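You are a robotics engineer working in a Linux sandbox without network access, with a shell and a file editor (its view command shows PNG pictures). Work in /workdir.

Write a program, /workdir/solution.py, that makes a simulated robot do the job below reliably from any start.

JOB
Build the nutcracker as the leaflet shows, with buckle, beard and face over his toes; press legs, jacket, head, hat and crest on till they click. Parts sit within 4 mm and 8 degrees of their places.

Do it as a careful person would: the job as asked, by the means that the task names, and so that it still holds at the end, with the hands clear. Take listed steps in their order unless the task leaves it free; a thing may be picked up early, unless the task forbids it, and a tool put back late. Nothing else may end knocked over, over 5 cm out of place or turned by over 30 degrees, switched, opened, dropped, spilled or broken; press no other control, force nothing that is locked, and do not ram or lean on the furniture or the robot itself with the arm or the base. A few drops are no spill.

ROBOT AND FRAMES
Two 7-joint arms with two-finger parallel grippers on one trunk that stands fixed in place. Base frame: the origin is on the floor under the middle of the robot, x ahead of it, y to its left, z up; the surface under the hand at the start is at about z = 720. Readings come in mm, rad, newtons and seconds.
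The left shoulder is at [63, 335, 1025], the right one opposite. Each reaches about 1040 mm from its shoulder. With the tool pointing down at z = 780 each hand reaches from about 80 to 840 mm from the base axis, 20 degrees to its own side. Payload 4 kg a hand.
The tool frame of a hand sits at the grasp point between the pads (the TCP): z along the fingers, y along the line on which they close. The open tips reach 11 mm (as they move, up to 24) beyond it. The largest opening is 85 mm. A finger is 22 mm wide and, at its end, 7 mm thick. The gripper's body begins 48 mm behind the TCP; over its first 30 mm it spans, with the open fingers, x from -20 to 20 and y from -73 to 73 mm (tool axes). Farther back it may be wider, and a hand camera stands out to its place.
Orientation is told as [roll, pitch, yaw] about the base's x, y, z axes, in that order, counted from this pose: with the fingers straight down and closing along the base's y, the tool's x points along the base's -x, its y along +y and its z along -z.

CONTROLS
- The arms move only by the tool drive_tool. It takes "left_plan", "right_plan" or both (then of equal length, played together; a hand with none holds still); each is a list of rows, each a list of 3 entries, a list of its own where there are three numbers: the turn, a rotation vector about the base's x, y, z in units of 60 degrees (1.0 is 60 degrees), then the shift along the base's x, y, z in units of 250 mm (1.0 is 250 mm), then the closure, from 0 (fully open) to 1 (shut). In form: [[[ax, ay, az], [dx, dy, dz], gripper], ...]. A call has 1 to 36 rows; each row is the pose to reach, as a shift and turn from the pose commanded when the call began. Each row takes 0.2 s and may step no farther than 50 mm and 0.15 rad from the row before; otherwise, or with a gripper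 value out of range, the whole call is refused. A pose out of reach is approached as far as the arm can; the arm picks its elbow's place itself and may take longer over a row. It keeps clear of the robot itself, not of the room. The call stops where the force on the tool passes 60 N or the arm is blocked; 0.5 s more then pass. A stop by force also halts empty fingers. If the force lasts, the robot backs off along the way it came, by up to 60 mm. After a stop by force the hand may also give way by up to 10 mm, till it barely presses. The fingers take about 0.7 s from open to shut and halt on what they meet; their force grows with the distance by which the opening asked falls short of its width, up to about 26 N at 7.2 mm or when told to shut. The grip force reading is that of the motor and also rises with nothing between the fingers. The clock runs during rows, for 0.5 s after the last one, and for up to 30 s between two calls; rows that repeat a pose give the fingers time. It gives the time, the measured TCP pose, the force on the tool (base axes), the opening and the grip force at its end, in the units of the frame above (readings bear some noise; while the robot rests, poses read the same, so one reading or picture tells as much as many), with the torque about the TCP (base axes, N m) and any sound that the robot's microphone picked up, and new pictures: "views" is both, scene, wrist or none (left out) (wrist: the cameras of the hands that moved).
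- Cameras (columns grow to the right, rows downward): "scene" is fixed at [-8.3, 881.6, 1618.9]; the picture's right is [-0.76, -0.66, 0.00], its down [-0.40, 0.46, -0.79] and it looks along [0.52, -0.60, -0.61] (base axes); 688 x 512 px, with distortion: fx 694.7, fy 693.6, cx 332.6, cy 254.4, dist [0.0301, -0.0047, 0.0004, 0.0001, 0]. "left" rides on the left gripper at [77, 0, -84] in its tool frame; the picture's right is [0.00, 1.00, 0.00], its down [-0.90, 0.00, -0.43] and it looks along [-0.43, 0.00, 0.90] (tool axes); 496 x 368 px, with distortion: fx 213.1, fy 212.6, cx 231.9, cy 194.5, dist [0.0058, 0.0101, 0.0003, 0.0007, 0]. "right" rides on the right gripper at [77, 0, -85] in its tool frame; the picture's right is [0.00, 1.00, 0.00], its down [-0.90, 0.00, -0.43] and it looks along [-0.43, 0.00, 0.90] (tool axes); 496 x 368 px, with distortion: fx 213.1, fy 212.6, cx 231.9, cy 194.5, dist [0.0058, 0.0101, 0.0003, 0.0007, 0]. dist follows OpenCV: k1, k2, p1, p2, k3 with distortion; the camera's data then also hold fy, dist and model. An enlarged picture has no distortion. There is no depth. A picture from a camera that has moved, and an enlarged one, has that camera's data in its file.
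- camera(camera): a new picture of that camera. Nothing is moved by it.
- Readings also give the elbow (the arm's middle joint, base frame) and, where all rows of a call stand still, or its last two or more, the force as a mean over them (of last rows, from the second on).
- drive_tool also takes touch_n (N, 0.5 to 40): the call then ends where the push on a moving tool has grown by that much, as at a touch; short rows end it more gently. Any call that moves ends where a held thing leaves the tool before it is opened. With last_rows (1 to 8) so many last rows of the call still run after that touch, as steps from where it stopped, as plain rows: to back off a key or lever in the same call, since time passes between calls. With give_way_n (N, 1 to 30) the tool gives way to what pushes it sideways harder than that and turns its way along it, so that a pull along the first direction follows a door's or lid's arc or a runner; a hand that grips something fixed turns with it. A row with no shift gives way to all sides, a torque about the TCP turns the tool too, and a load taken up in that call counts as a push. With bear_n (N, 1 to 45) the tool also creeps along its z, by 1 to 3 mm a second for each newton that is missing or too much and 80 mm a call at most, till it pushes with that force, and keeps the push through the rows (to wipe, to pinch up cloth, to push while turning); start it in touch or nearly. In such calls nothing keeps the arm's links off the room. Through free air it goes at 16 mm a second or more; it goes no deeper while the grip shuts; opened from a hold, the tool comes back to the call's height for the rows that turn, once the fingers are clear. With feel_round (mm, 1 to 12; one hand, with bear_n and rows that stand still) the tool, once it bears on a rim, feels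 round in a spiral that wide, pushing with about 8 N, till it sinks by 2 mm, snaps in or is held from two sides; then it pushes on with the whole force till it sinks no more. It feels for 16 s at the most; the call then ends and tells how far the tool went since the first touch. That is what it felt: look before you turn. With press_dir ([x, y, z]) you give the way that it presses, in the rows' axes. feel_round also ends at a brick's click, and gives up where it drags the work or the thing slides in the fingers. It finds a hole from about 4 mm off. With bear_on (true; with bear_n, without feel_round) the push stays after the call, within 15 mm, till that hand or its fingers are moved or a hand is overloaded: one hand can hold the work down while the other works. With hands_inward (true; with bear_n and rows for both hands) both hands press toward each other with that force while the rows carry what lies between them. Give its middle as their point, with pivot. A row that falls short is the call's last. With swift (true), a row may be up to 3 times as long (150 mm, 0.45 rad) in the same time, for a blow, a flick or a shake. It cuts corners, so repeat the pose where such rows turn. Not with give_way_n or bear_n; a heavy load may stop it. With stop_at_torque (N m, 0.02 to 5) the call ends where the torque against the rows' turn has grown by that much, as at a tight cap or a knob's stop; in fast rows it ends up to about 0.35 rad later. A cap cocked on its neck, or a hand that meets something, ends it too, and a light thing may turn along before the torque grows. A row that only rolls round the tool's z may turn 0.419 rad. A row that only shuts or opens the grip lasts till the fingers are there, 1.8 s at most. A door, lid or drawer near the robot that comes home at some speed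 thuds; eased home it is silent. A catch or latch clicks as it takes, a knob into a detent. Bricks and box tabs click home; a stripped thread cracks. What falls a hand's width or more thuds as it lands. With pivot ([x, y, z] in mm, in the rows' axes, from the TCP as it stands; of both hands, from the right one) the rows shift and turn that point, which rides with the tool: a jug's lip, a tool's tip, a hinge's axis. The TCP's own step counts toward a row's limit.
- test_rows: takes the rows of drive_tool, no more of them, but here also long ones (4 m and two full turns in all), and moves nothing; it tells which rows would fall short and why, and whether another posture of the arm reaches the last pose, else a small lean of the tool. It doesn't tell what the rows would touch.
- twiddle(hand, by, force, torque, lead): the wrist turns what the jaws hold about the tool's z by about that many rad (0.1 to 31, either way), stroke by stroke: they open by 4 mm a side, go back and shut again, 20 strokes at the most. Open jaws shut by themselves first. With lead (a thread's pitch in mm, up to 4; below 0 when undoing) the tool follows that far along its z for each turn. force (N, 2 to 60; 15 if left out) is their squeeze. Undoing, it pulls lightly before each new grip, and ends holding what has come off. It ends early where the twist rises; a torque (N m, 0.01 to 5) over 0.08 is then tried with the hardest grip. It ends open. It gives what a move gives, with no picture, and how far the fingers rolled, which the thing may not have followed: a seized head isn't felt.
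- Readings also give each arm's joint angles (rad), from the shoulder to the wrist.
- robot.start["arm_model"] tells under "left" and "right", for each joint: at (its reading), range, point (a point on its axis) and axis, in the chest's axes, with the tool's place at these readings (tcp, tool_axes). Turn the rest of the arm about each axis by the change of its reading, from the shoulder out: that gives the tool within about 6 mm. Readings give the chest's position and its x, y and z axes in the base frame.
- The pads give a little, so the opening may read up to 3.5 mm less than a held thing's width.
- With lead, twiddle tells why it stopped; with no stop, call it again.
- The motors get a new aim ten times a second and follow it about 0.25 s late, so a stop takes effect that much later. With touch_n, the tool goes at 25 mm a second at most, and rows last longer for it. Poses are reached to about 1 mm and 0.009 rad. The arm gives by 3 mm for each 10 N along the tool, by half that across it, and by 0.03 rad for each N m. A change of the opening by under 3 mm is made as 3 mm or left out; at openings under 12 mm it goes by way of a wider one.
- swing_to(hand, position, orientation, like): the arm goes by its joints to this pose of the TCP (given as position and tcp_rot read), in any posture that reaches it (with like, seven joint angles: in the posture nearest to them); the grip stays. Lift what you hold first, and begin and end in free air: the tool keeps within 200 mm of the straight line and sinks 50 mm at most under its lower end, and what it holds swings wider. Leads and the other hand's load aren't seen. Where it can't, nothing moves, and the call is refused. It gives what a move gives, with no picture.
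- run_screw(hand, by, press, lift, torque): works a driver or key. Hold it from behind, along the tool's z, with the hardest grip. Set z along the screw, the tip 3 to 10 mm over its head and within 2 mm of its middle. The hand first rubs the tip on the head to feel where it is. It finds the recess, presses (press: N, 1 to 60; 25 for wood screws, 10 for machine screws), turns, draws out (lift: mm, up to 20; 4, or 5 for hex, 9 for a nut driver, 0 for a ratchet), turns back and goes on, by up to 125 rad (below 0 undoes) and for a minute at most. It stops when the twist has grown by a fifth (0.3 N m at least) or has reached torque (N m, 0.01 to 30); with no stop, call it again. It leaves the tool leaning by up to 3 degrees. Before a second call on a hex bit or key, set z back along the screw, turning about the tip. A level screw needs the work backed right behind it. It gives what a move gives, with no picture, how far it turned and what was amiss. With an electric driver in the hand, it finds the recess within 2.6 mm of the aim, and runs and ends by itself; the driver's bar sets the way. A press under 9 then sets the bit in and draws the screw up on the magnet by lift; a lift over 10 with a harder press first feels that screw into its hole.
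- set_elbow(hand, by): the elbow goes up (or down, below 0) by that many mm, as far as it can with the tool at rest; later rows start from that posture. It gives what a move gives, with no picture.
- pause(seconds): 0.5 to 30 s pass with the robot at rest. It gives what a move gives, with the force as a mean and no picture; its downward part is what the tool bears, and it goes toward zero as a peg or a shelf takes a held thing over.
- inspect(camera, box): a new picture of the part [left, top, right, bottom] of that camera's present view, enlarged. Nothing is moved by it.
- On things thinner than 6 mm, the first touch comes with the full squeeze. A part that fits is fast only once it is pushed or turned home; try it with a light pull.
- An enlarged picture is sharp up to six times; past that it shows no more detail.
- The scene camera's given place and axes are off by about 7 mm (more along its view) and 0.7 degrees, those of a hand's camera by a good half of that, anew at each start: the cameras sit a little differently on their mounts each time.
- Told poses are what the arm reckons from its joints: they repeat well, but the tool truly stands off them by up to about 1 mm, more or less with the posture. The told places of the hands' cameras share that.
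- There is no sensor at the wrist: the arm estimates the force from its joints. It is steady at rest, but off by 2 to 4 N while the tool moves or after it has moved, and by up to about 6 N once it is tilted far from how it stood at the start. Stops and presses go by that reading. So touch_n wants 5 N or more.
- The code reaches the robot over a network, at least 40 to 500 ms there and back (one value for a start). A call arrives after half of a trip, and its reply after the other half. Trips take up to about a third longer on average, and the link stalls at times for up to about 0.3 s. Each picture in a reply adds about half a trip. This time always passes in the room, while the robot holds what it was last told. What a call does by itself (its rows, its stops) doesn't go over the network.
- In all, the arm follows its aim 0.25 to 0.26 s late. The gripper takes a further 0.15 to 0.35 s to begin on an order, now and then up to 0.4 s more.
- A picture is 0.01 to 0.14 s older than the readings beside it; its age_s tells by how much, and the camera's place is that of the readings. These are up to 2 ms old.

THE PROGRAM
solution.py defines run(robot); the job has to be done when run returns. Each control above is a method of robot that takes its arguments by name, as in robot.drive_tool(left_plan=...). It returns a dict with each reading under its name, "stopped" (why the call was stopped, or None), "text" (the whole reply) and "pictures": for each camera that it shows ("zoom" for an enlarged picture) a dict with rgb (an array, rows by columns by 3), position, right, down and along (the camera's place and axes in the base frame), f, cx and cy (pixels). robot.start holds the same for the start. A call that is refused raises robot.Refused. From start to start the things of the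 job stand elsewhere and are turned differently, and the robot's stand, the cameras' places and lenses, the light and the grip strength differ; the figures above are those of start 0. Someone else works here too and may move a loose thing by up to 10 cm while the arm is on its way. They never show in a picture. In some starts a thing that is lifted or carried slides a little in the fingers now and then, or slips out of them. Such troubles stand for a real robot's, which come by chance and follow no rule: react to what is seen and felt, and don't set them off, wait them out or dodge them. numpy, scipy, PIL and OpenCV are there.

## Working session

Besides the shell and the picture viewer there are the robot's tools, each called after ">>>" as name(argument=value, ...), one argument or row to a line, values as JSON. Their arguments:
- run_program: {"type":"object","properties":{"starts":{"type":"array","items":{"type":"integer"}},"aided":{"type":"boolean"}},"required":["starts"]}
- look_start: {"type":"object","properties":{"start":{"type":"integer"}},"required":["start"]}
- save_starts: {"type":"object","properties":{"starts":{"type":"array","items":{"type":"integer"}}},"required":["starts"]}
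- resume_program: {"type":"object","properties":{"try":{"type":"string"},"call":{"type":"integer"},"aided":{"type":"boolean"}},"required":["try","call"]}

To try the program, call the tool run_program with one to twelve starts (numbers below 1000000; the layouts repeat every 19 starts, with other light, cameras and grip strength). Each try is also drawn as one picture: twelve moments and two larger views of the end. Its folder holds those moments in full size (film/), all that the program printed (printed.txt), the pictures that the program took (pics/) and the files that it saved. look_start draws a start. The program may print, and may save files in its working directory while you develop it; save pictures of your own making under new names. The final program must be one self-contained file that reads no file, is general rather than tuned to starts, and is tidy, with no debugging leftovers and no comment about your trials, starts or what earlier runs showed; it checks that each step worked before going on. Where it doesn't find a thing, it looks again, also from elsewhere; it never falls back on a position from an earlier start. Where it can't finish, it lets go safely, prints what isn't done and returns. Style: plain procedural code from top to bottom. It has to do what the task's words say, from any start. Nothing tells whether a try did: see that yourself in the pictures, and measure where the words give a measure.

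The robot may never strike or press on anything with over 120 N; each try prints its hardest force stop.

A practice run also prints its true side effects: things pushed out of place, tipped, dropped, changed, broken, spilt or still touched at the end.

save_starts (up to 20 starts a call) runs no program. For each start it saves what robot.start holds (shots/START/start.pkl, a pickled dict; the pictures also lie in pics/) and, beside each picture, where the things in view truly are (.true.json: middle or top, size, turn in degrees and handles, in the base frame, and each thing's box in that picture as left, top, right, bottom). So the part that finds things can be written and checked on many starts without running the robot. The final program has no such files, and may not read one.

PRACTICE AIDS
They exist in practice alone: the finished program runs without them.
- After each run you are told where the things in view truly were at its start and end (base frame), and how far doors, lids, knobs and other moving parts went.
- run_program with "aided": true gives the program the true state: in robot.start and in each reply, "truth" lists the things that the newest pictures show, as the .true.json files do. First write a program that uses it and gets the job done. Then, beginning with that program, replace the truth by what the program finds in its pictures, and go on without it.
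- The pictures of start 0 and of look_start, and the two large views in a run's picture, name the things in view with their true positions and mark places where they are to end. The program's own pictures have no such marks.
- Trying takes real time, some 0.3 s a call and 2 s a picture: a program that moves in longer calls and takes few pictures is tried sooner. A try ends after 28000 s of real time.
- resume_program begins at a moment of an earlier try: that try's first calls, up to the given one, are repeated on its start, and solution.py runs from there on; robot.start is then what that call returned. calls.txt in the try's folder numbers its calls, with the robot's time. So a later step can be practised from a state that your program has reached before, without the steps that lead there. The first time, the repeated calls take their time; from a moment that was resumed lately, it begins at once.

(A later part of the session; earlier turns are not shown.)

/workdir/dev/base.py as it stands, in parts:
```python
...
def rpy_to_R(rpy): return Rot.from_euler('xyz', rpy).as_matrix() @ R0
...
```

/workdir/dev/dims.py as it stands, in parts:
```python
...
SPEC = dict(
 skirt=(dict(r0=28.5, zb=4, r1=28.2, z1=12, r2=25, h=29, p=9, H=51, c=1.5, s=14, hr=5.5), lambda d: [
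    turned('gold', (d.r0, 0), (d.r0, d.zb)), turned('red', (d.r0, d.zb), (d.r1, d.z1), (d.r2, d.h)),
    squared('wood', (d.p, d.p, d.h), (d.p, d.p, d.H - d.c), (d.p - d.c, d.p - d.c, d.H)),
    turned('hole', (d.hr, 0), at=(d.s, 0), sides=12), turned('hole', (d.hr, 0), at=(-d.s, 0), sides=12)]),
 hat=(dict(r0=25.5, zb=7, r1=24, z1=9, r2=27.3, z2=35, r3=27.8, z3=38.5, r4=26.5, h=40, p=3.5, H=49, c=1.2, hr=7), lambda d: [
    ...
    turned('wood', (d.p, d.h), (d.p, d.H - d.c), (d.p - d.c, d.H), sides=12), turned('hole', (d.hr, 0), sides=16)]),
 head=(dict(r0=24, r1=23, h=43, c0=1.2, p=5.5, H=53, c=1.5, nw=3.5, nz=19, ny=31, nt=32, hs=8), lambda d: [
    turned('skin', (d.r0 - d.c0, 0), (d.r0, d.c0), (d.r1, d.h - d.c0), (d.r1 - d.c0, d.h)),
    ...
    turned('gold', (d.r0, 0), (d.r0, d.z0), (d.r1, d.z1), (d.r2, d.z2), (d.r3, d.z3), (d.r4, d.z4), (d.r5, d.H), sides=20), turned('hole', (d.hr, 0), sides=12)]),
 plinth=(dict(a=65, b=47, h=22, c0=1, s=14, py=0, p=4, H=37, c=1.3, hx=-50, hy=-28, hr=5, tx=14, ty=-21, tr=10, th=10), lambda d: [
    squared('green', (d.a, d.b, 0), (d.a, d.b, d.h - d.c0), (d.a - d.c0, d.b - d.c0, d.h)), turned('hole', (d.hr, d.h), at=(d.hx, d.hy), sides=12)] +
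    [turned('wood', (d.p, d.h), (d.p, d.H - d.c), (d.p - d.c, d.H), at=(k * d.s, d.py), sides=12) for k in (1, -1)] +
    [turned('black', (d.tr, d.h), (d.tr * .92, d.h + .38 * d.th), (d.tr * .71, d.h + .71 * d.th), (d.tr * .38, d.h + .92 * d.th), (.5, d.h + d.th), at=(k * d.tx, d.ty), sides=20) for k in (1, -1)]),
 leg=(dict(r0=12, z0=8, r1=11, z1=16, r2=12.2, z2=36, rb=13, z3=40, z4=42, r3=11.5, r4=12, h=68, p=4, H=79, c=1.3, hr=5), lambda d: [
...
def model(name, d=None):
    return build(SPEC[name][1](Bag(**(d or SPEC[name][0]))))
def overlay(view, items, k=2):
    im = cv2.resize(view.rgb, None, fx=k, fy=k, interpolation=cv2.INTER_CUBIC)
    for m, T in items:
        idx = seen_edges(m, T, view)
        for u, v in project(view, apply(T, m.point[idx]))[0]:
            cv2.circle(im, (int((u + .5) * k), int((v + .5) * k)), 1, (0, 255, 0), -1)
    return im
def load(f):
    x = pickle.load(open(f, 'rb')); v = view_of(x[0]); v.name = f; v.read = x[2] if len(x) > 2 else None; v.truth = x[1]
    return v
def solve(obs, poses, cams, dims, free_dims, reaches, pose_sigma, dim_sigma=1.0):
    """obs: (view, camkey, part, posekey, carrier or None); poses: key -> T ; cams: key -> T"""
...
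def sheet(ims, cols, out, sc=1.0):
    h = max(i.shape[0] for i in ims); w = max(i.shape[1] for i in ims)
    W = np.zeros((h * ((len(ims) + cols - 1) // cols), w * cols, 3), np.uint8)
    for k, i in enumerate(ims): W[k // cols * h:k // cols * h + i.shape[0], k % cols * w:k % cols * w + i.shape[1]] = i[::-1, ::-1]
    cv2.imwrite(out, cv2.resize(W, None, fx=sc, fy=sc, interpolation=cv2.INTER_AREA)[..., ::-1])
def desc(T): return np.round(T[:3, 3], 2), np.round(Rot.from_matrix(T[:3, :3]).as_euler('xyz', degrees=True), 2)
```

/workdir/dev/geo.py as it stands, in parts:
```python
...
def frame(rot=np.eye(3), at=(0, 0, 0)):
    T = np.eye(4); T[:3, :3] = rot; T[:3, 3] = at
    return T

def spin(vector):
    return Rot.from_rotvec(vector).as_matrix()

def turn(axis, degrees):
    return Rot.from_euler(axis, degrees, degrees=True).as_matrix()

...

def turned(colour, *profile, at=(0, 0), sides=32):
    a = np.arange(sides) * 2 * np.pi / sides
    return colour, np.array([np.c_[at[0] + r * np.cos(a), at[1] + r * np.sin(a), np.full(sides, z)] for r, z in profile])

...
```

View /tmp/a.png

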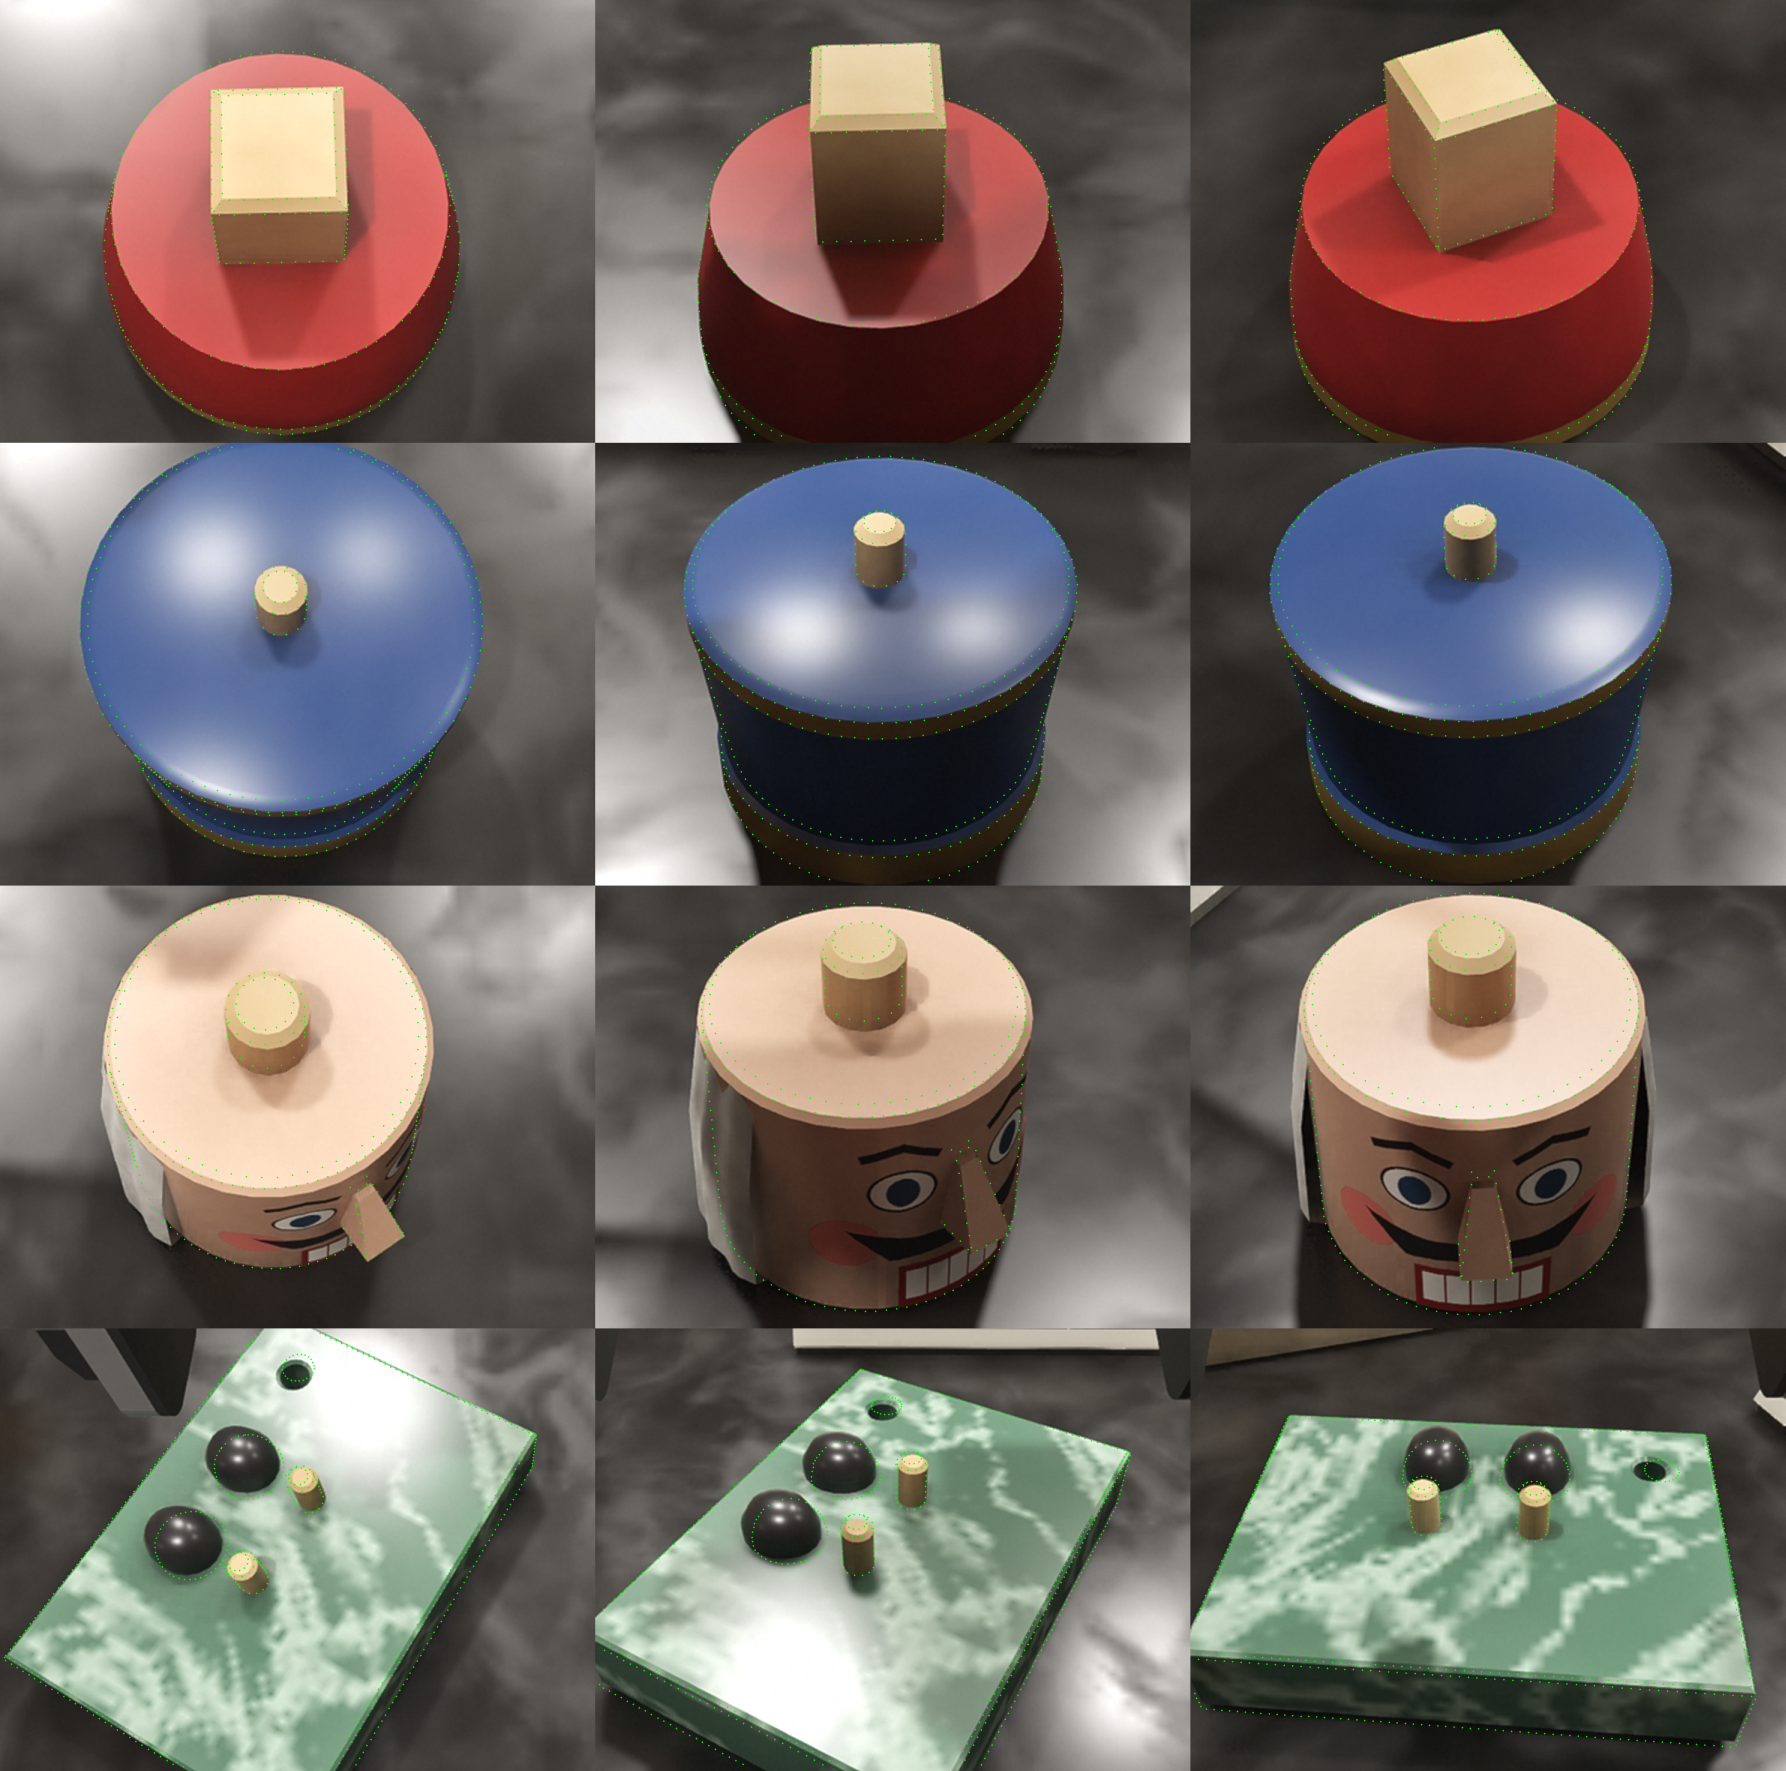

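```bash
cd /workdir/dev; python3 - <<'EOF'
s=open('geo.py').read()
s=s.replace('''def turned(colour, *profile, at=(0, 0), sides=32):
    a = np.arange(sides) * 2 * np.pi / sides
    return colour, np.array([np.c_[at[0] + r * np.cos(a), at[1] + r * np.sin(a), np.full(sides, z)] for r, z in profile])''','''def turned(colour, *profile, at=(0, 0), sides=32, arc=None, oval=1.0):
    a = np.radians(np.linspace(*arc, sides) if arc else np.arange(sides) * 360 / sides)
    return colour, np.array([np.c_[at[0] + r * np.cos(a), at[1] + oval * r * np.sin(a), np.full(sides, z)] for r, z in profile])''')
open('geo.py','w').write(s)
s=open('dims.py').read()
s=s.replace("nz=19, ny=31, nt=32, hs=8), lambda d: [","nz=19, ny=31, nt=30, hs=8, w0=26.3, w1=26, w2=24, wz0=2, wz1=20, wz2=39), lambda d: [\n    turned('white', (d.w0, d.wz0), (d.w1, d.wz1), (d.w2, d.wz2), sides=20, arc=(-15, 195)),")
s=s.replace("hx=-50, hy=-28, hr=5, tx=14, ty=-21, tr=10, th=10)","hx=-49, hy=-28, hr=5, tx=14, ty=-22, tr=10, th=13, ov=1.1)").replace("at=(k * d.tx, d.ty), sides=20)","at=(k * d.tx, d.ty), sides=20, oval=d.ov)")
s=s.replace("a=65, b=47, h=22, c0=1, s=14","a=65, b=47, h=24, c0=1, s=14")
open('dims.py','w').write(s)
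EOF
cat > fit2.py <<'EOF'
from dims import *
from base import rpy_to_R
D = '/workdir/runs/003_start0/'; E = '/workdir/runs/005_start3/'
dims = {k: dict(v[0]) for k, v in SPEC.items()}
def lying(yaw, tilt, c, mid, roll=0):
    R = turn('z', yaw) @ turn('y', tilt) @ turn('z', roll); return frame(R, np.array(c) - R @ mid)
poses = dict(skirt=frame(turn('z', 1), (625, -17, 720)), hat=frame(at=(676, -111, 720)), head=frame(turn('z', -55), np.array([761, -334, 720]) + turn('z', -55) @ [0, 3.5, 0]),
   plinth=frame(turn('z', 151), (642, 133, 720)))
views = {k: [load(D + f'{k}{i}.pkl') for i in range(3)] for k in ['skirt', 'hat', 'head', 'plinth', 'jacket', 'crest']}
obs = [(v, 'r', k, k, None) for k in poses for v in views[k]]
cams = dict(r=frame(spin(np.radians([.11, .29, .27])), (-1.78, -1.27, 1.93)), l=np.eye(4), r3=np.eye(4), l3=np.eye(4))
sig = lambda k: [1, 1, .02, 1e-4, 1e-4, .02] if k in ('skirt', 'hat', 'head', 'plinth', 'board', 'leg0', 'leg1', 'belt') else [1, 1, 1, .02, .02, .02]
# jacket and crest: brute force initial guess
poses['jacket'] = lying(-90 + 3, 94, (641, -351, 747), [0, 4, 38.5], 180); poses['crest'] = lying(55, 90, (584, -220, 729), [0, 0, 14])
obs += [(v, 'r', k, k, None) for k in ('jacket', 'crest') for v in views[k]]
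B = frame(turn('z', -97), (684, 359, 720)); poses['board'] = B
poses.update(leg0=frame(at=(592, 309, 741)), leg1=frame(at=(652, 302, 741)), belt=frame(turn('z', -97), np.array([693, 403, 741]) + turn('z', -97) @ [0, 1.5, 0]), staff=frame(at=(634, 405, 725)))
for k, c, yaw in (('arm0', (754, 318, 795), -97), ('arm1', (762, 381, 795), 83)): poses[k] = lying(yaw, 3, c, [0, 0, -34])
for k, part, f in [('board', 'board', 'board{}'), ('leg0', 'leg', 'leg0_{}'), ('leg1', 'leg', 'leg1_{}'), ('belt', 'belt', 'belt0_{}'), ('staff', 'staff', 'staff0_{}'), ('staff', 'staff', 'board{}'), ('arm0', 'arm', 'arm0_{}'), ('arm1', 'arm', 'arm1_{}')]:
    obs += [(load(D + f.format(i) + '.pkl'), 'l', part, k, None) for i in range(3)]
n_static = len(obs)
for part, h, z in [('skirt', 'right', 29), ('jacket', 'right', 50), ('head', 'right', 32), ('hat', 'right', 32), ('leg', 'left', 67), ('belt', 'left', 23.4)]:
    for s in ('own', 'side0', 'side1', 'under'):
        v = load(E + f'{part}_{s}.pkl'); r = v.read
        C = frame(rpy_to_R(r[h + '_tcp_rot']), r[h + '_position'])
        R = np.diag([-1., 1, -1]) @ turn('z', 90 if h == 'right' else -90)
        poses[part + s] = frame(R, (0, 0, z))
        obs.append((v, (h[0] if s == 'own' else 'lr'[h == 'left']) + '3', part, part + s, C))
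print(np.round(solve(obs, poses, cams, dims, {}, [30, 30, 20, 20, 15, 10, 10, 6, 6, 4, 4], sig), 1))
free = {k: list(dims[k]) for k in dims}
print(np.round(solve(obs, poses, cams, dims, free, [8, 8, 6, 6, 4, 4, 3, 3, 3, 2.5, 2.5, 2.5], sig, 0.7), 1))
for k in cams: print(k, desc(cams[k]))
for k in poses: print(k, *desc(poses[k]))
for k in dims: print(k, ', '.join(f'{a}={b:.2f}' for a, b in dims[k].items()))
pickle.dump((dims, poses, cams), open('fit2.pkl', 'wb'))
ims = [overlay(v, [(model(k, dims[k]), (np.eye(4) if C is None else C) @ poses[pk])]) for v, _, k, pk, C in obs]
sheet(ims[9:18], 3, '/tmp/a.png', 0.55); sheet(ims[18:21] + ims[27:30] + ims[36:39], 3, '/tmp/b.png', 0.55); sheet(ims[n_static:n_static + 12], 4, '/tmp/c.png', 0.5)
EOF
time python3 fit2.py
```

```text
[0.7 1.1 1.1 1.  1.2 1.1 1.5 1.5 1.1 1.1 0.8 0.7 2.  1.5 1.9 1.1 1.  1.
 0.6 0.9 1.  0.9 0.7 1.  0.6 1.  1.1 1.2 0.9 1.2 0.7 1.2 0.7 0.8 1.1 0.7
 1.2 1.7 1.1 1.6 1.5 1.6 0.9 0.7 0.7 1.  1.2 1.  1.3 0.9 1.1 1.  1.2 1.3
 0.8 1.2 1.1 1.  0.8 0.7 1.1 1.1 1.  1.2 1.5 0.9]
[0.5 0.5 0.3 0.5 0.7 0.4 0.5 0.8 0.7 0.2 0.3 0.3 1.5 1.1 1.3 0.9 0.8 0.7
 0.3 0.3 0.4 0.4 0.2 0.3 0.3 0.3 0.6 0.8 0.7 0.7 0.5 0.5 0.6 0.3 0.4 0.5
 0.4 0.7 0.8 0.9 1.  0.7 0.2 0.3 0.5 0.8 0.7 0.8 1.2 0.6 0.3 0.8 1.  0.6
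 0.4 0.5 0.5 0.5 0.5 0.5 0.7 0.7 0.6 0.7 0.4 0.5]
r (array([-0.47, -1.59, -0.23]), array([ 0.12, -0.06,  0.34]))
l (array([ 0.57, -0.67, -4.69]), array([ 0.5 , -0.01, -0.21]))
r3 (array([ 1.81, -0.07, -0.35]), array([-0.02,  0.11,  0.01]))
l3 (array([-0.09,  1.01,  0.04]), array([-0.02,  0.01, -0.01]))
skirt [624.13 -16.73 719.95] [0.   0.   1.19]
hat [ 675.58 -110.96  720.13] [ 0.    0.   -4.95]
head [ 763.48 -331.78  720.04] [  0.     0.   -54.84]
plinth [641.36 132.76 719.98] [ 0.0000e+00 -1.0000e-02  1.5043e+02]
jacket [ 648.03 -312.19  748.87] [-113.09  -85.16 -159.06]
crest [ 576.3  -231.5   728.22] [-4.91 87.39 51.72]
board [684.47 357.77 719.97] [-0.000e+00 -1.000e-02 -9.704e+01]
leg0 [594.05 309.91 741.02] [-0.   -0.    0.69]
leg1 [652.7  302.62 740.99] [-0.   -0.    0.69]
belt [694.76 401.54 741.03] [  0.     0.   -96.87]
staff [635.18 403.06 723.71] [-0.25  0.05 -4.62]
arm0 [753.67 316.59 828.38] [ -0.95   3.17 -96.95]
arm1 [761.52 381.55 828.38] [ 0.69  2.4  83.97]
skirtown [ 1.06 -0.16 30.05] [179.35  -0.37  90.16]
skirtside0 [ 0.13 -0.37 30.23] [-179.89   -0.36   89.02]
skirtside1 [ 0.09  0.23 30.19] [179.85  -0.19  86.87]
skirtunder [-0.06 -0.19 29.02] [-179.79   -4.06   91.16]
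jacketown [ 0.28 -2.03 49.68] [178.21  -0.72  90.74]
jacketside0 [-1.58 -0.2  51.25] [-179.33   -0.64   90.4 ]
jacketside1 [-0.63  0.85 51.92] [179.81  -2.23  93.57]
jacketunder [-0.58  1.51 49.13] [-179.92    0.3    90.68]
headown [ 1.22 -1.89 33.18] [179.44  -0.36  91.46]
headside0 [-1.94  0.11 32.88] [-177.45   -0.29   90.11]
headside1 [ 1.05 -4.5  29.69] [-1.7945e+02  7.0000e-02  8.7250e+01]
headunder [ 1.09 -1.45 33.91] [-179.24   -0.22   89.83]
hatown [-8.000e-02 -3.000e-02  3.206e+01] [1.7936e+02 4.0000e-02 8.9940e+01]
hatside0 [-0.92 -0.11 32.21] [-1.7955e+02  8.0000e-02  8.9400e+01]
hatside1 [-0.57  0.48 32.07] [1.7976e+02 9.0000e-02 9.0190e+01]
hatunder [-0.69  0.54 31.59] [-1.7975e+02 -4.0000e-02  9.3240e+01]
legown [ 1.65  0.43 64.05] [179.84   0.89 -87.81]
legside0 [ 0.88 -1.54 65.6 ] [-178.72    0.3   -90.09]
legside1 [ 1.41 -5.16 68.1 ] [179.87  -1.43 -89.53]
legunder [ 0.99  0.16 67.96] [-179.31   -0.5   -89.51]
beltown [-0.27  0.87 21.06] [-179.72   -0.67  -89.83]
beltside0 [-3.   -1.02 23.94] [177.41  -0.68 -90.3 ]
beltside1 [ 0.14  1.22 22.1 ] [-179.72    0.64  -88.91]
beltunder [-0.49  2.04 26.55] [-179.38    2.64  -90.27]
skirt r0=29.14, zb=4.90, r1=28.64, z1=11.29, r2=25.16, h=27.96, p=9.06, H=51.12, c=1.52, s=13.92, hr=4.86
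hat r0=26.07, zb=7.58, r1=25.07, z1=8.79, r2=27.46, z2=34.69, r3=28.14, z3=38.91, r4=26.83, h=40.17, p=3.60, H=49.04, c=1.24, hr=6.35
head r0=23.81, r1=23.17, h=42.11, c0=-0.00, p=6.08, H=53.03, c=1.54, nw=3.66, nz=18.19, ny=31.14, nt=31.07, hs=6.74, w0=27.14, w1=27.19, w2=24.29, wz0=1.28, wz1=20.10, wz2=39.43
jacket r0=25.48, r1=27.93, h=59.58, c0=1.07, rc=12.31, zc=66.60, p=6.91, H=77.63, c=1.55, hs=10.54, sx=18.90, sa=5.17, sb=4.85, lw=5.09, ly0=39.46, ly1=29.54, lt=3.52, lz0=2.97, lz1=53.39, bw=10.15, bz1=66.25, bz0=44.84, bzp=28.57, by=-30.07, bt=2.94
crest r0=9.08, z0=9.44, r1=6.33, z1=12.32, r2=8.97, z2=15.53, r3=9.68, z3=19.98, r4=7.05, z4=25.07, r5=2.00, H=28.30, hr=4.91
plinth a=65.34, b=47.09, h=23.98, c0=0.97, s=14.54, py=-0.08, p=4.07, H=37.01, c=1.20, hx=-47.17, hy=-28.14, hr=5.53, tx=14.54, ty=-23.99, tr=9.56, th=12.23, ov=1.16
leg r0=11.64, z0=6.48, r1=10.51, z1=13.84, r2=12.20, z2=36.27, rb=12.79, z3=40.51, z4=41.62, r3=11.42, r4=12.47, h=67.16, p=3.96, H=77.94, c=1.48, hr=5.26
belt r=25.37, h=10.86, c0=0.03, hs=9.17, hb=10.21, bw=7.74, by=-26.28, bt=1.38, bz0=0.55, bz1=10.15
arm ex=18.40, ey=10.15, ez=6.44, sx=7.61, r0=10.51, z0=-6.91, r1=8.37, z1=-60.60, rc=8.43, z2=-68.03, rh=7.43, z3=-74.22, px=-13.00, pa=4.00, pb=4.00, pz=-10.00
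staff r=4.42, z0=136.19, r1=6.74, z1=149.21, r2=4.13, z2=150.58, r3=8.91, z3=156.57, z4=162.75, r4=2.97, H=169.83
board a=83.84, b=113.33, h=20.07, c0=-0.04, px=27.88, py=11.87, pc=74.14, H=107.30
real	0m42.235s
user	0m49.938s
sys	0m0.562s
```

View /tmp/a.png

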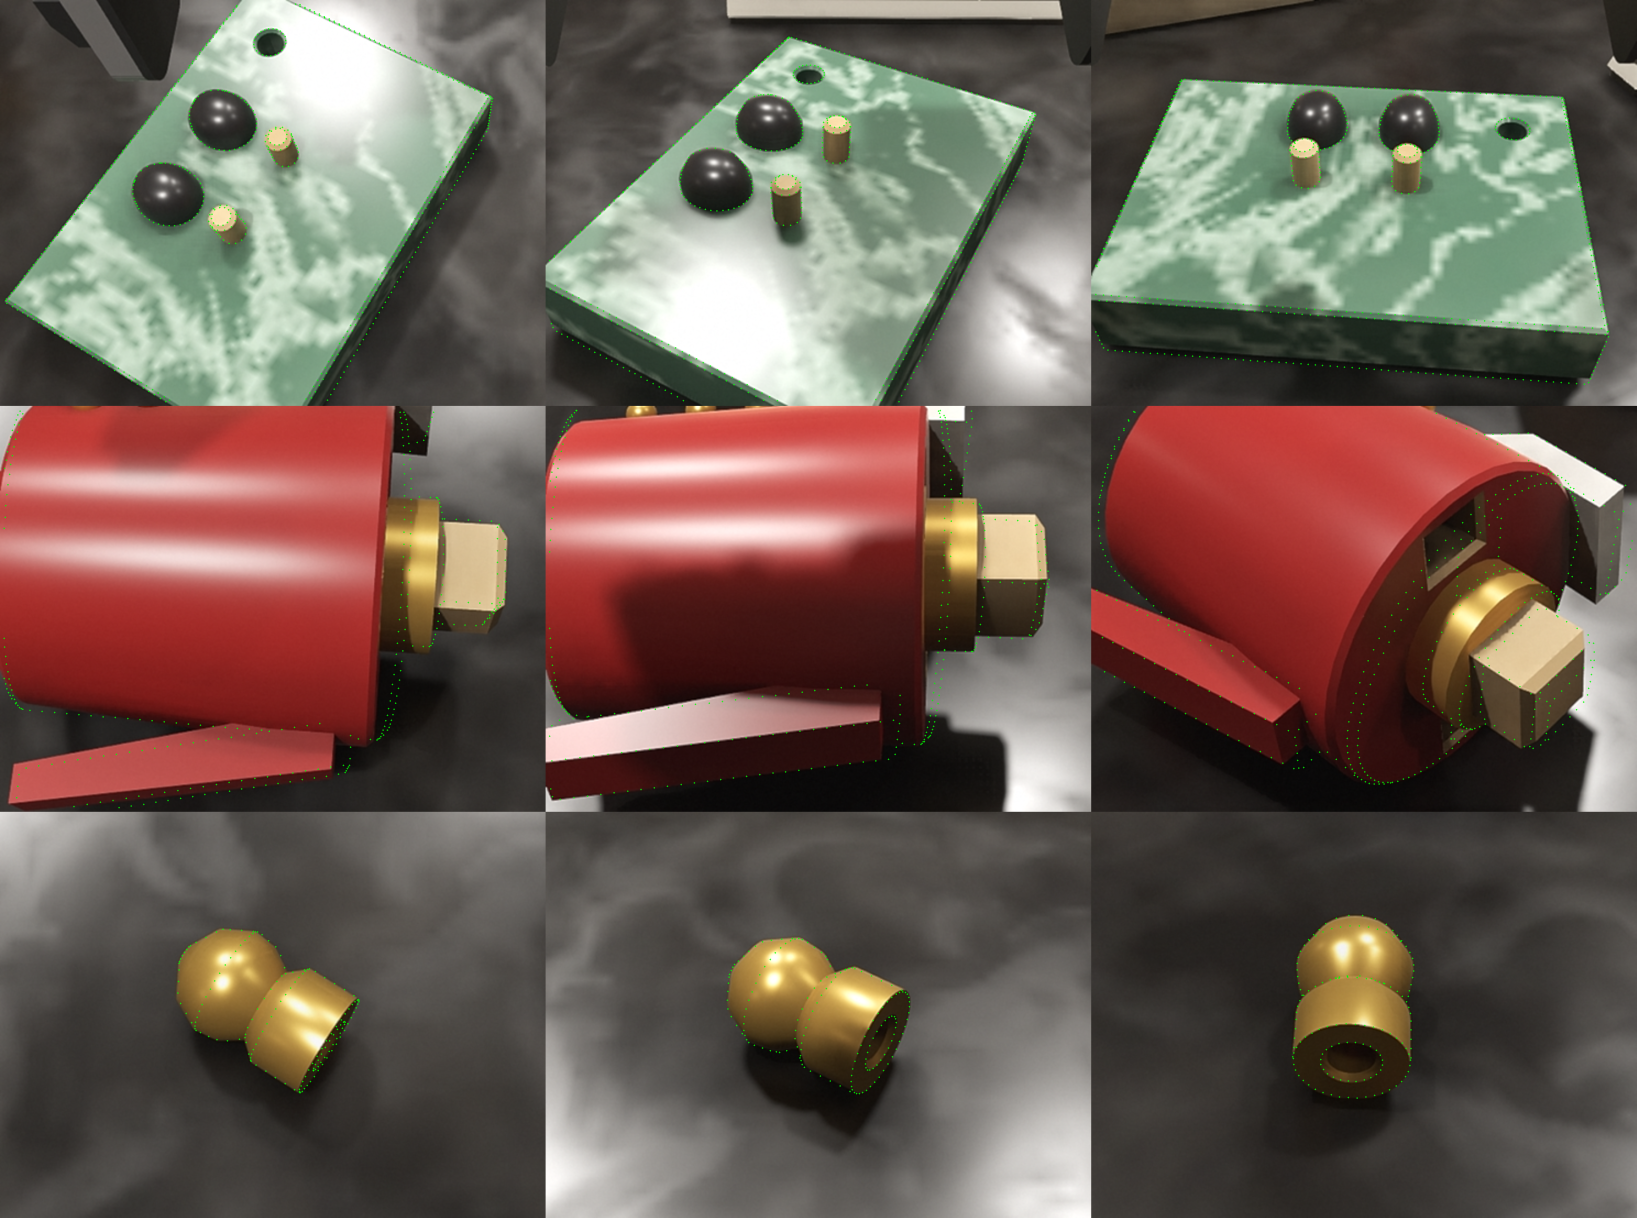

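```bash
cd /workdir/dev; python3 - <<'EOF'
import re
s=open('dims.py').read()
def setd(name, txt):
    global s
    s=re.sub(r"( %s=\(dict\()[^)]*(\))"%name, lambda m:m.group(1)+txt+m.group(2), s, count=1)
setd('skirt',"r0=29, zb=4.8, r1=28.5, z1=11.3, r2=25, h=28, p=9, H=51, c=1.5, s=14.5, hr=5.3")
setd('hat',"r0=26, zb=7.5, r1=25, z1=8.8, r2=27.5, z2=34.7, r3=28, z3=39, r4=26.8, h=40, p=3.5, H=49, c=1.2, hr=7.3")
setd('head',"r0=23.5, r1=24, h=42, c0=1.2, p=6, H=53, c=1.5, nw=3.6, nz=18, ny=31, nt=30, hs=8, w0=27, w1=27, w2=24.5, wz0=1.3, wz1=20, wz2=39.4")
setd('jacket',"r0=25, r1=28, h=58, c0=1, rc=12, zc=66, p=7, H=77, c=1.5, hs=10.5, sx=19, sa=5, sb=5, lw=5, ly0=39.5, ly1=29.5, lt=3, lz0=3, lz1=52, bw=10, bz1=64, bz0=44, bzp=28, by=-30, bt=3")
setd('crest',"r0=9, z0=9.4, r1=6.3, z1=12.3, r2=9, z2=15.5, r3=9.6, z3=20, r4=7, z4=25, r5=2, H=28, hr=4.9")
setd('plinth',"a=65, b=47, h=24, c0=1, s=14.5, py=0, p=4, H=37, c=1.2, hx=-47, hy=-28, hr=5.5, tx=14.5, ty=-24, tr=9.5, th=12.2, ov=1.16")
setd('leg',"r0=11.7, z0=6.5, r1=10.6, z1=14, r2=12.2, z2=36.5, rb=13, z3=41, z4=42, r3=11.5, r4=12.5, h=68, p=4, H=79, c=1.3, hr=5.3")
setd('belt',"r=26, h=11, c0=0.8, hs=9.4, hb=10.5, bw=8, by=-27, bt=1.5, bz0=0.5, bz1=10.5")
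setd('arm',"ex=18.5, ey=10.5, ez=6.5, sx=7.8, r0=10.5, z0=-7, r1=8.5, z1=-61, rc=9, z2=-68, rh=7.5, z3=-76, px=-13, pa=4, pb=4, pz=-10")
setd('staff',"r=4.3, z0=136, r1=6.8, z1=149, r2=4.2, z2=151.5, r3=9, z3=157, z4=163, r4=3, H=171")
setd('board',"a=85, b=115, h=21, c0=1, px=22, py=12, pc=75, H=110")
open('dims.py','w').write(s)
s=open('fit2.py').read()
s=s.replace("free = {k: list(dims[k]) for k in dims}","fixed = dict(board=['a','b','h'], plinth=['a','b','H'], belt=['r','h'], leg=['H'], skirt=['H'], hat=['H'], head=['H'], jacket=['H'], staff=['H'])\nfree = {k: [a for a in dims[k] if a not in fixed.get(k, [])] for k in dims}")
s=s.replace("cams = dict(r=frame(spin(np.radians([.11, .29, .27])), (-1.78, -1.27, 1.93))","np.set_printoptions(suppress=True)\ncams = dict(r=frame(spin(np.radians([.12, -.06, .34])), (-.47, -1.59, -.23))")
s=s.replace("sheet(ims[9:18], 3, '/tmp/a.png', 0.55)","sheet(ims[12:15], 3, '/tmp/a.png', 0.55)")
open('fit2.py','w').write(s)
EOF
python3 fit2.py | grep -v -e side -e under
```

```text
[0.6 0.5 0.5 0.7 0.7 0.6 0.8 0.8 1.  0.4 0.3 0.3 1.2 1.1 1.7 0.9 0.8 0.8
 0.6 0.9 0.9 0.3 0.4 0.4 0.4 0.4 0.7 1.1 0.9 0.9 0.9 0.8 0.5 0.5 0.8 0.6
 0.8 0.8 1.1 1.2 1.1 0.9 0.3 0.4 0.7 1.  1.1 0.6 1.  0.9 1.  1.4 1.4 1.4
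 0.4 0.5 0.5 0.9 0.7 0.6 0.9 0.6 0.9 1.2 0.7 0.8]
[0.6 0.5 0.3 0.6 0.7 0.4 0.4 0.6 0.7 0.3 0.3 0.3 0.8 0.6 0.2 0.7 0.8 0.7
 0.3 0.4 0.6 0.2 0.2 0.3 0.3 0.4 0.6 0.8 0.9 0.9 0.8 0.6 0.6 0.3 0.5 0.5
 0.3 0.7 0.9 0.9 0.8 0.7 0.3 0.3 0.4 0.8 0.3 0.5 0.9 0.6 0.4 1.1 1.  0.9
 0.4 0.5 0.4 0.5 0.5 0.4 0.8 0.5 0.6 0.8 0.4 0.6]
r (array([-0.75, -1.64,  0.38]), array([0.11, 0.02, 0.35]))
l (array([ 0.36, -0.38, -9.53]), array([ 0.49,  0.05, -0.21]))
r3 (array([ 1.8 ,  0.21, -1.51]), array([0.04, 0.12, 0.01]))
l3 (array([-0.04,  0.84,  0.81]), array([-0.09, -0.01, -0.01]))
skirt [624.12 -16.72 719.99] [ 0.   -0.    1.24]
hat [ 675.61 -110.95  720.05] [0.   0.   2.06]
head [ 763.38 -331.83  720.11] [  0.     0.   -54.89]
plinth [641.29 132.76 719.98] [  0.01  -0.   150.46]
jacket [ 649.61 -312.74  745.07] [-52.27 -84.34 137.18]
crest [ 576.33 -231.46  728.16] [-12.77  87.4   43.93]
board [684.31 358.02 719.92] [ -0.    -0.01 -96.99]
leg0 [592.87 309.22 741.02] [-0.   -0.    0.71]
leg1 [652.44 301.87 740.96] [-0.   -0.    2.36]
belt [695.13 402.31 740.98] [ -0.    -0.   -96.72]
staff [634.57 403.79 724.78] [-0.24  0.05 -0.22]
arm0 [754.79 316.09 830.03] [ -0.97   3.27 -96.68]
arm1 [762.83 382.02 830.02] [ 0.84  2.31 83.86]
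skirtown [ 1.62 -0.14 28.65] [179.39  -0.36  90.15]
jacketown [ 1.45 -2.06 49.22] [179.94  -0.74  90.76]
headown [ 1.69 -1.79 31.83] [179.38  -0.24  92.05]
hatown [ 0.38 -0.02 30.94] [179.45   0.03  87.29]
legown [ 0.26  0.42 66.67] [179.93   0.9  -88.23]
beltown [-2.06  0.87 23.73] [-179.92   -0.7   -89.8 ]
skirt r0=29.07, zb=4.88, r1=28.60, z1=10.93, r2=25.10, h=27.88, p=9.04, H=51.00, c=1.53, s=13.89, hr=4.82
hat r0=26.01, zb=7.64, r1=25.03, z1=8.87, r2=27.44, z2=34.74, r3=28.08, z3=38.90, r4=27.55, h=39.52, p=3.54, H=49.00, c=1.19, hr=6.34
head r0=23.82, r1=24.09, h=42.00, c0=1.02, p=6.06, H=53.00, c=1.54, nw=3.64, nz=18.17, ny=30.91, nt=31.24, hs=7.05, w0=27.18, w1=27.17, w2=24.01, wz0=2.20, wz1=20.93, wz2=40.70
jacket r0=25.09, r1=28.06, h=58.03, c0=1.02, rc=12.55, zc=66.02, p=7.05, H=77.00, c=1.50, hs=10.37, sx=19.48, sa=5.34, sb=6.32, lw=5.05, ly0=38.52, ly1=29.42, lt=3.59, lz0=3.03, lz1=52.09, bw=10.98, bz1=63.89, bz0=43.81, bzp=28.35, by=-28.84, bt=3.31
crest r0=9.05, z0=9.42, r1=6.35, z1=12.26, r2=9.04, z2=15.72, r3=9.54, z3=20.38, r4=6.88, z4=25.19, r5=1.72, H=28.33, hr=4.90
plinth a=65.00, b=47.00, h=23.99, c0=0.96, s=14.50, py=-0.02, p=4.06, H=37.00, c=1.19, hx=-47.04, hy=-28.02, hr=5.53, tx=14.50, ty=-23.91, tr=9.54, th=12.19, ov=1.16
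leg r0=11.82, z0=5.74, r1=10.68, z1=12.83, r2=12.13, z2=36.66, rb=13.00, z3=41.07, z4=42.10, r3=11.58, r4=12.65, h=68.03, p=4.02, H=79.00, c=1.50, hr=5.32
belt r=26.00, h=11.00, c0=0.12, hs=9.32, hb=10.35, bw=7.90, by=-26.78, bt=1.37, bz0=0.42, bz1=10.28
arm ex=18.64, ey=10.35, ez=6.20, sx=7.73, r0=10.63, z0=-7.42, r1=8.41, z1=-61.95, rc=8.38, z2=-70.09, rh=7.58, z3=-75.46, px=-13.00, pa=4.00, pb=4.00, pz=-10.00
staff r=4.49, z0=136.82, r1=6.86, z1=150.07, r2=4.06, z2=151.38, r3=9.06, z3=157.50, z4=163.81, r4=3.02, H=171.00
board a=85.00, b=115.00, h=21.00, c0=0.32, px=28.25, py=12.14, pc=75.36, H=108.75
```

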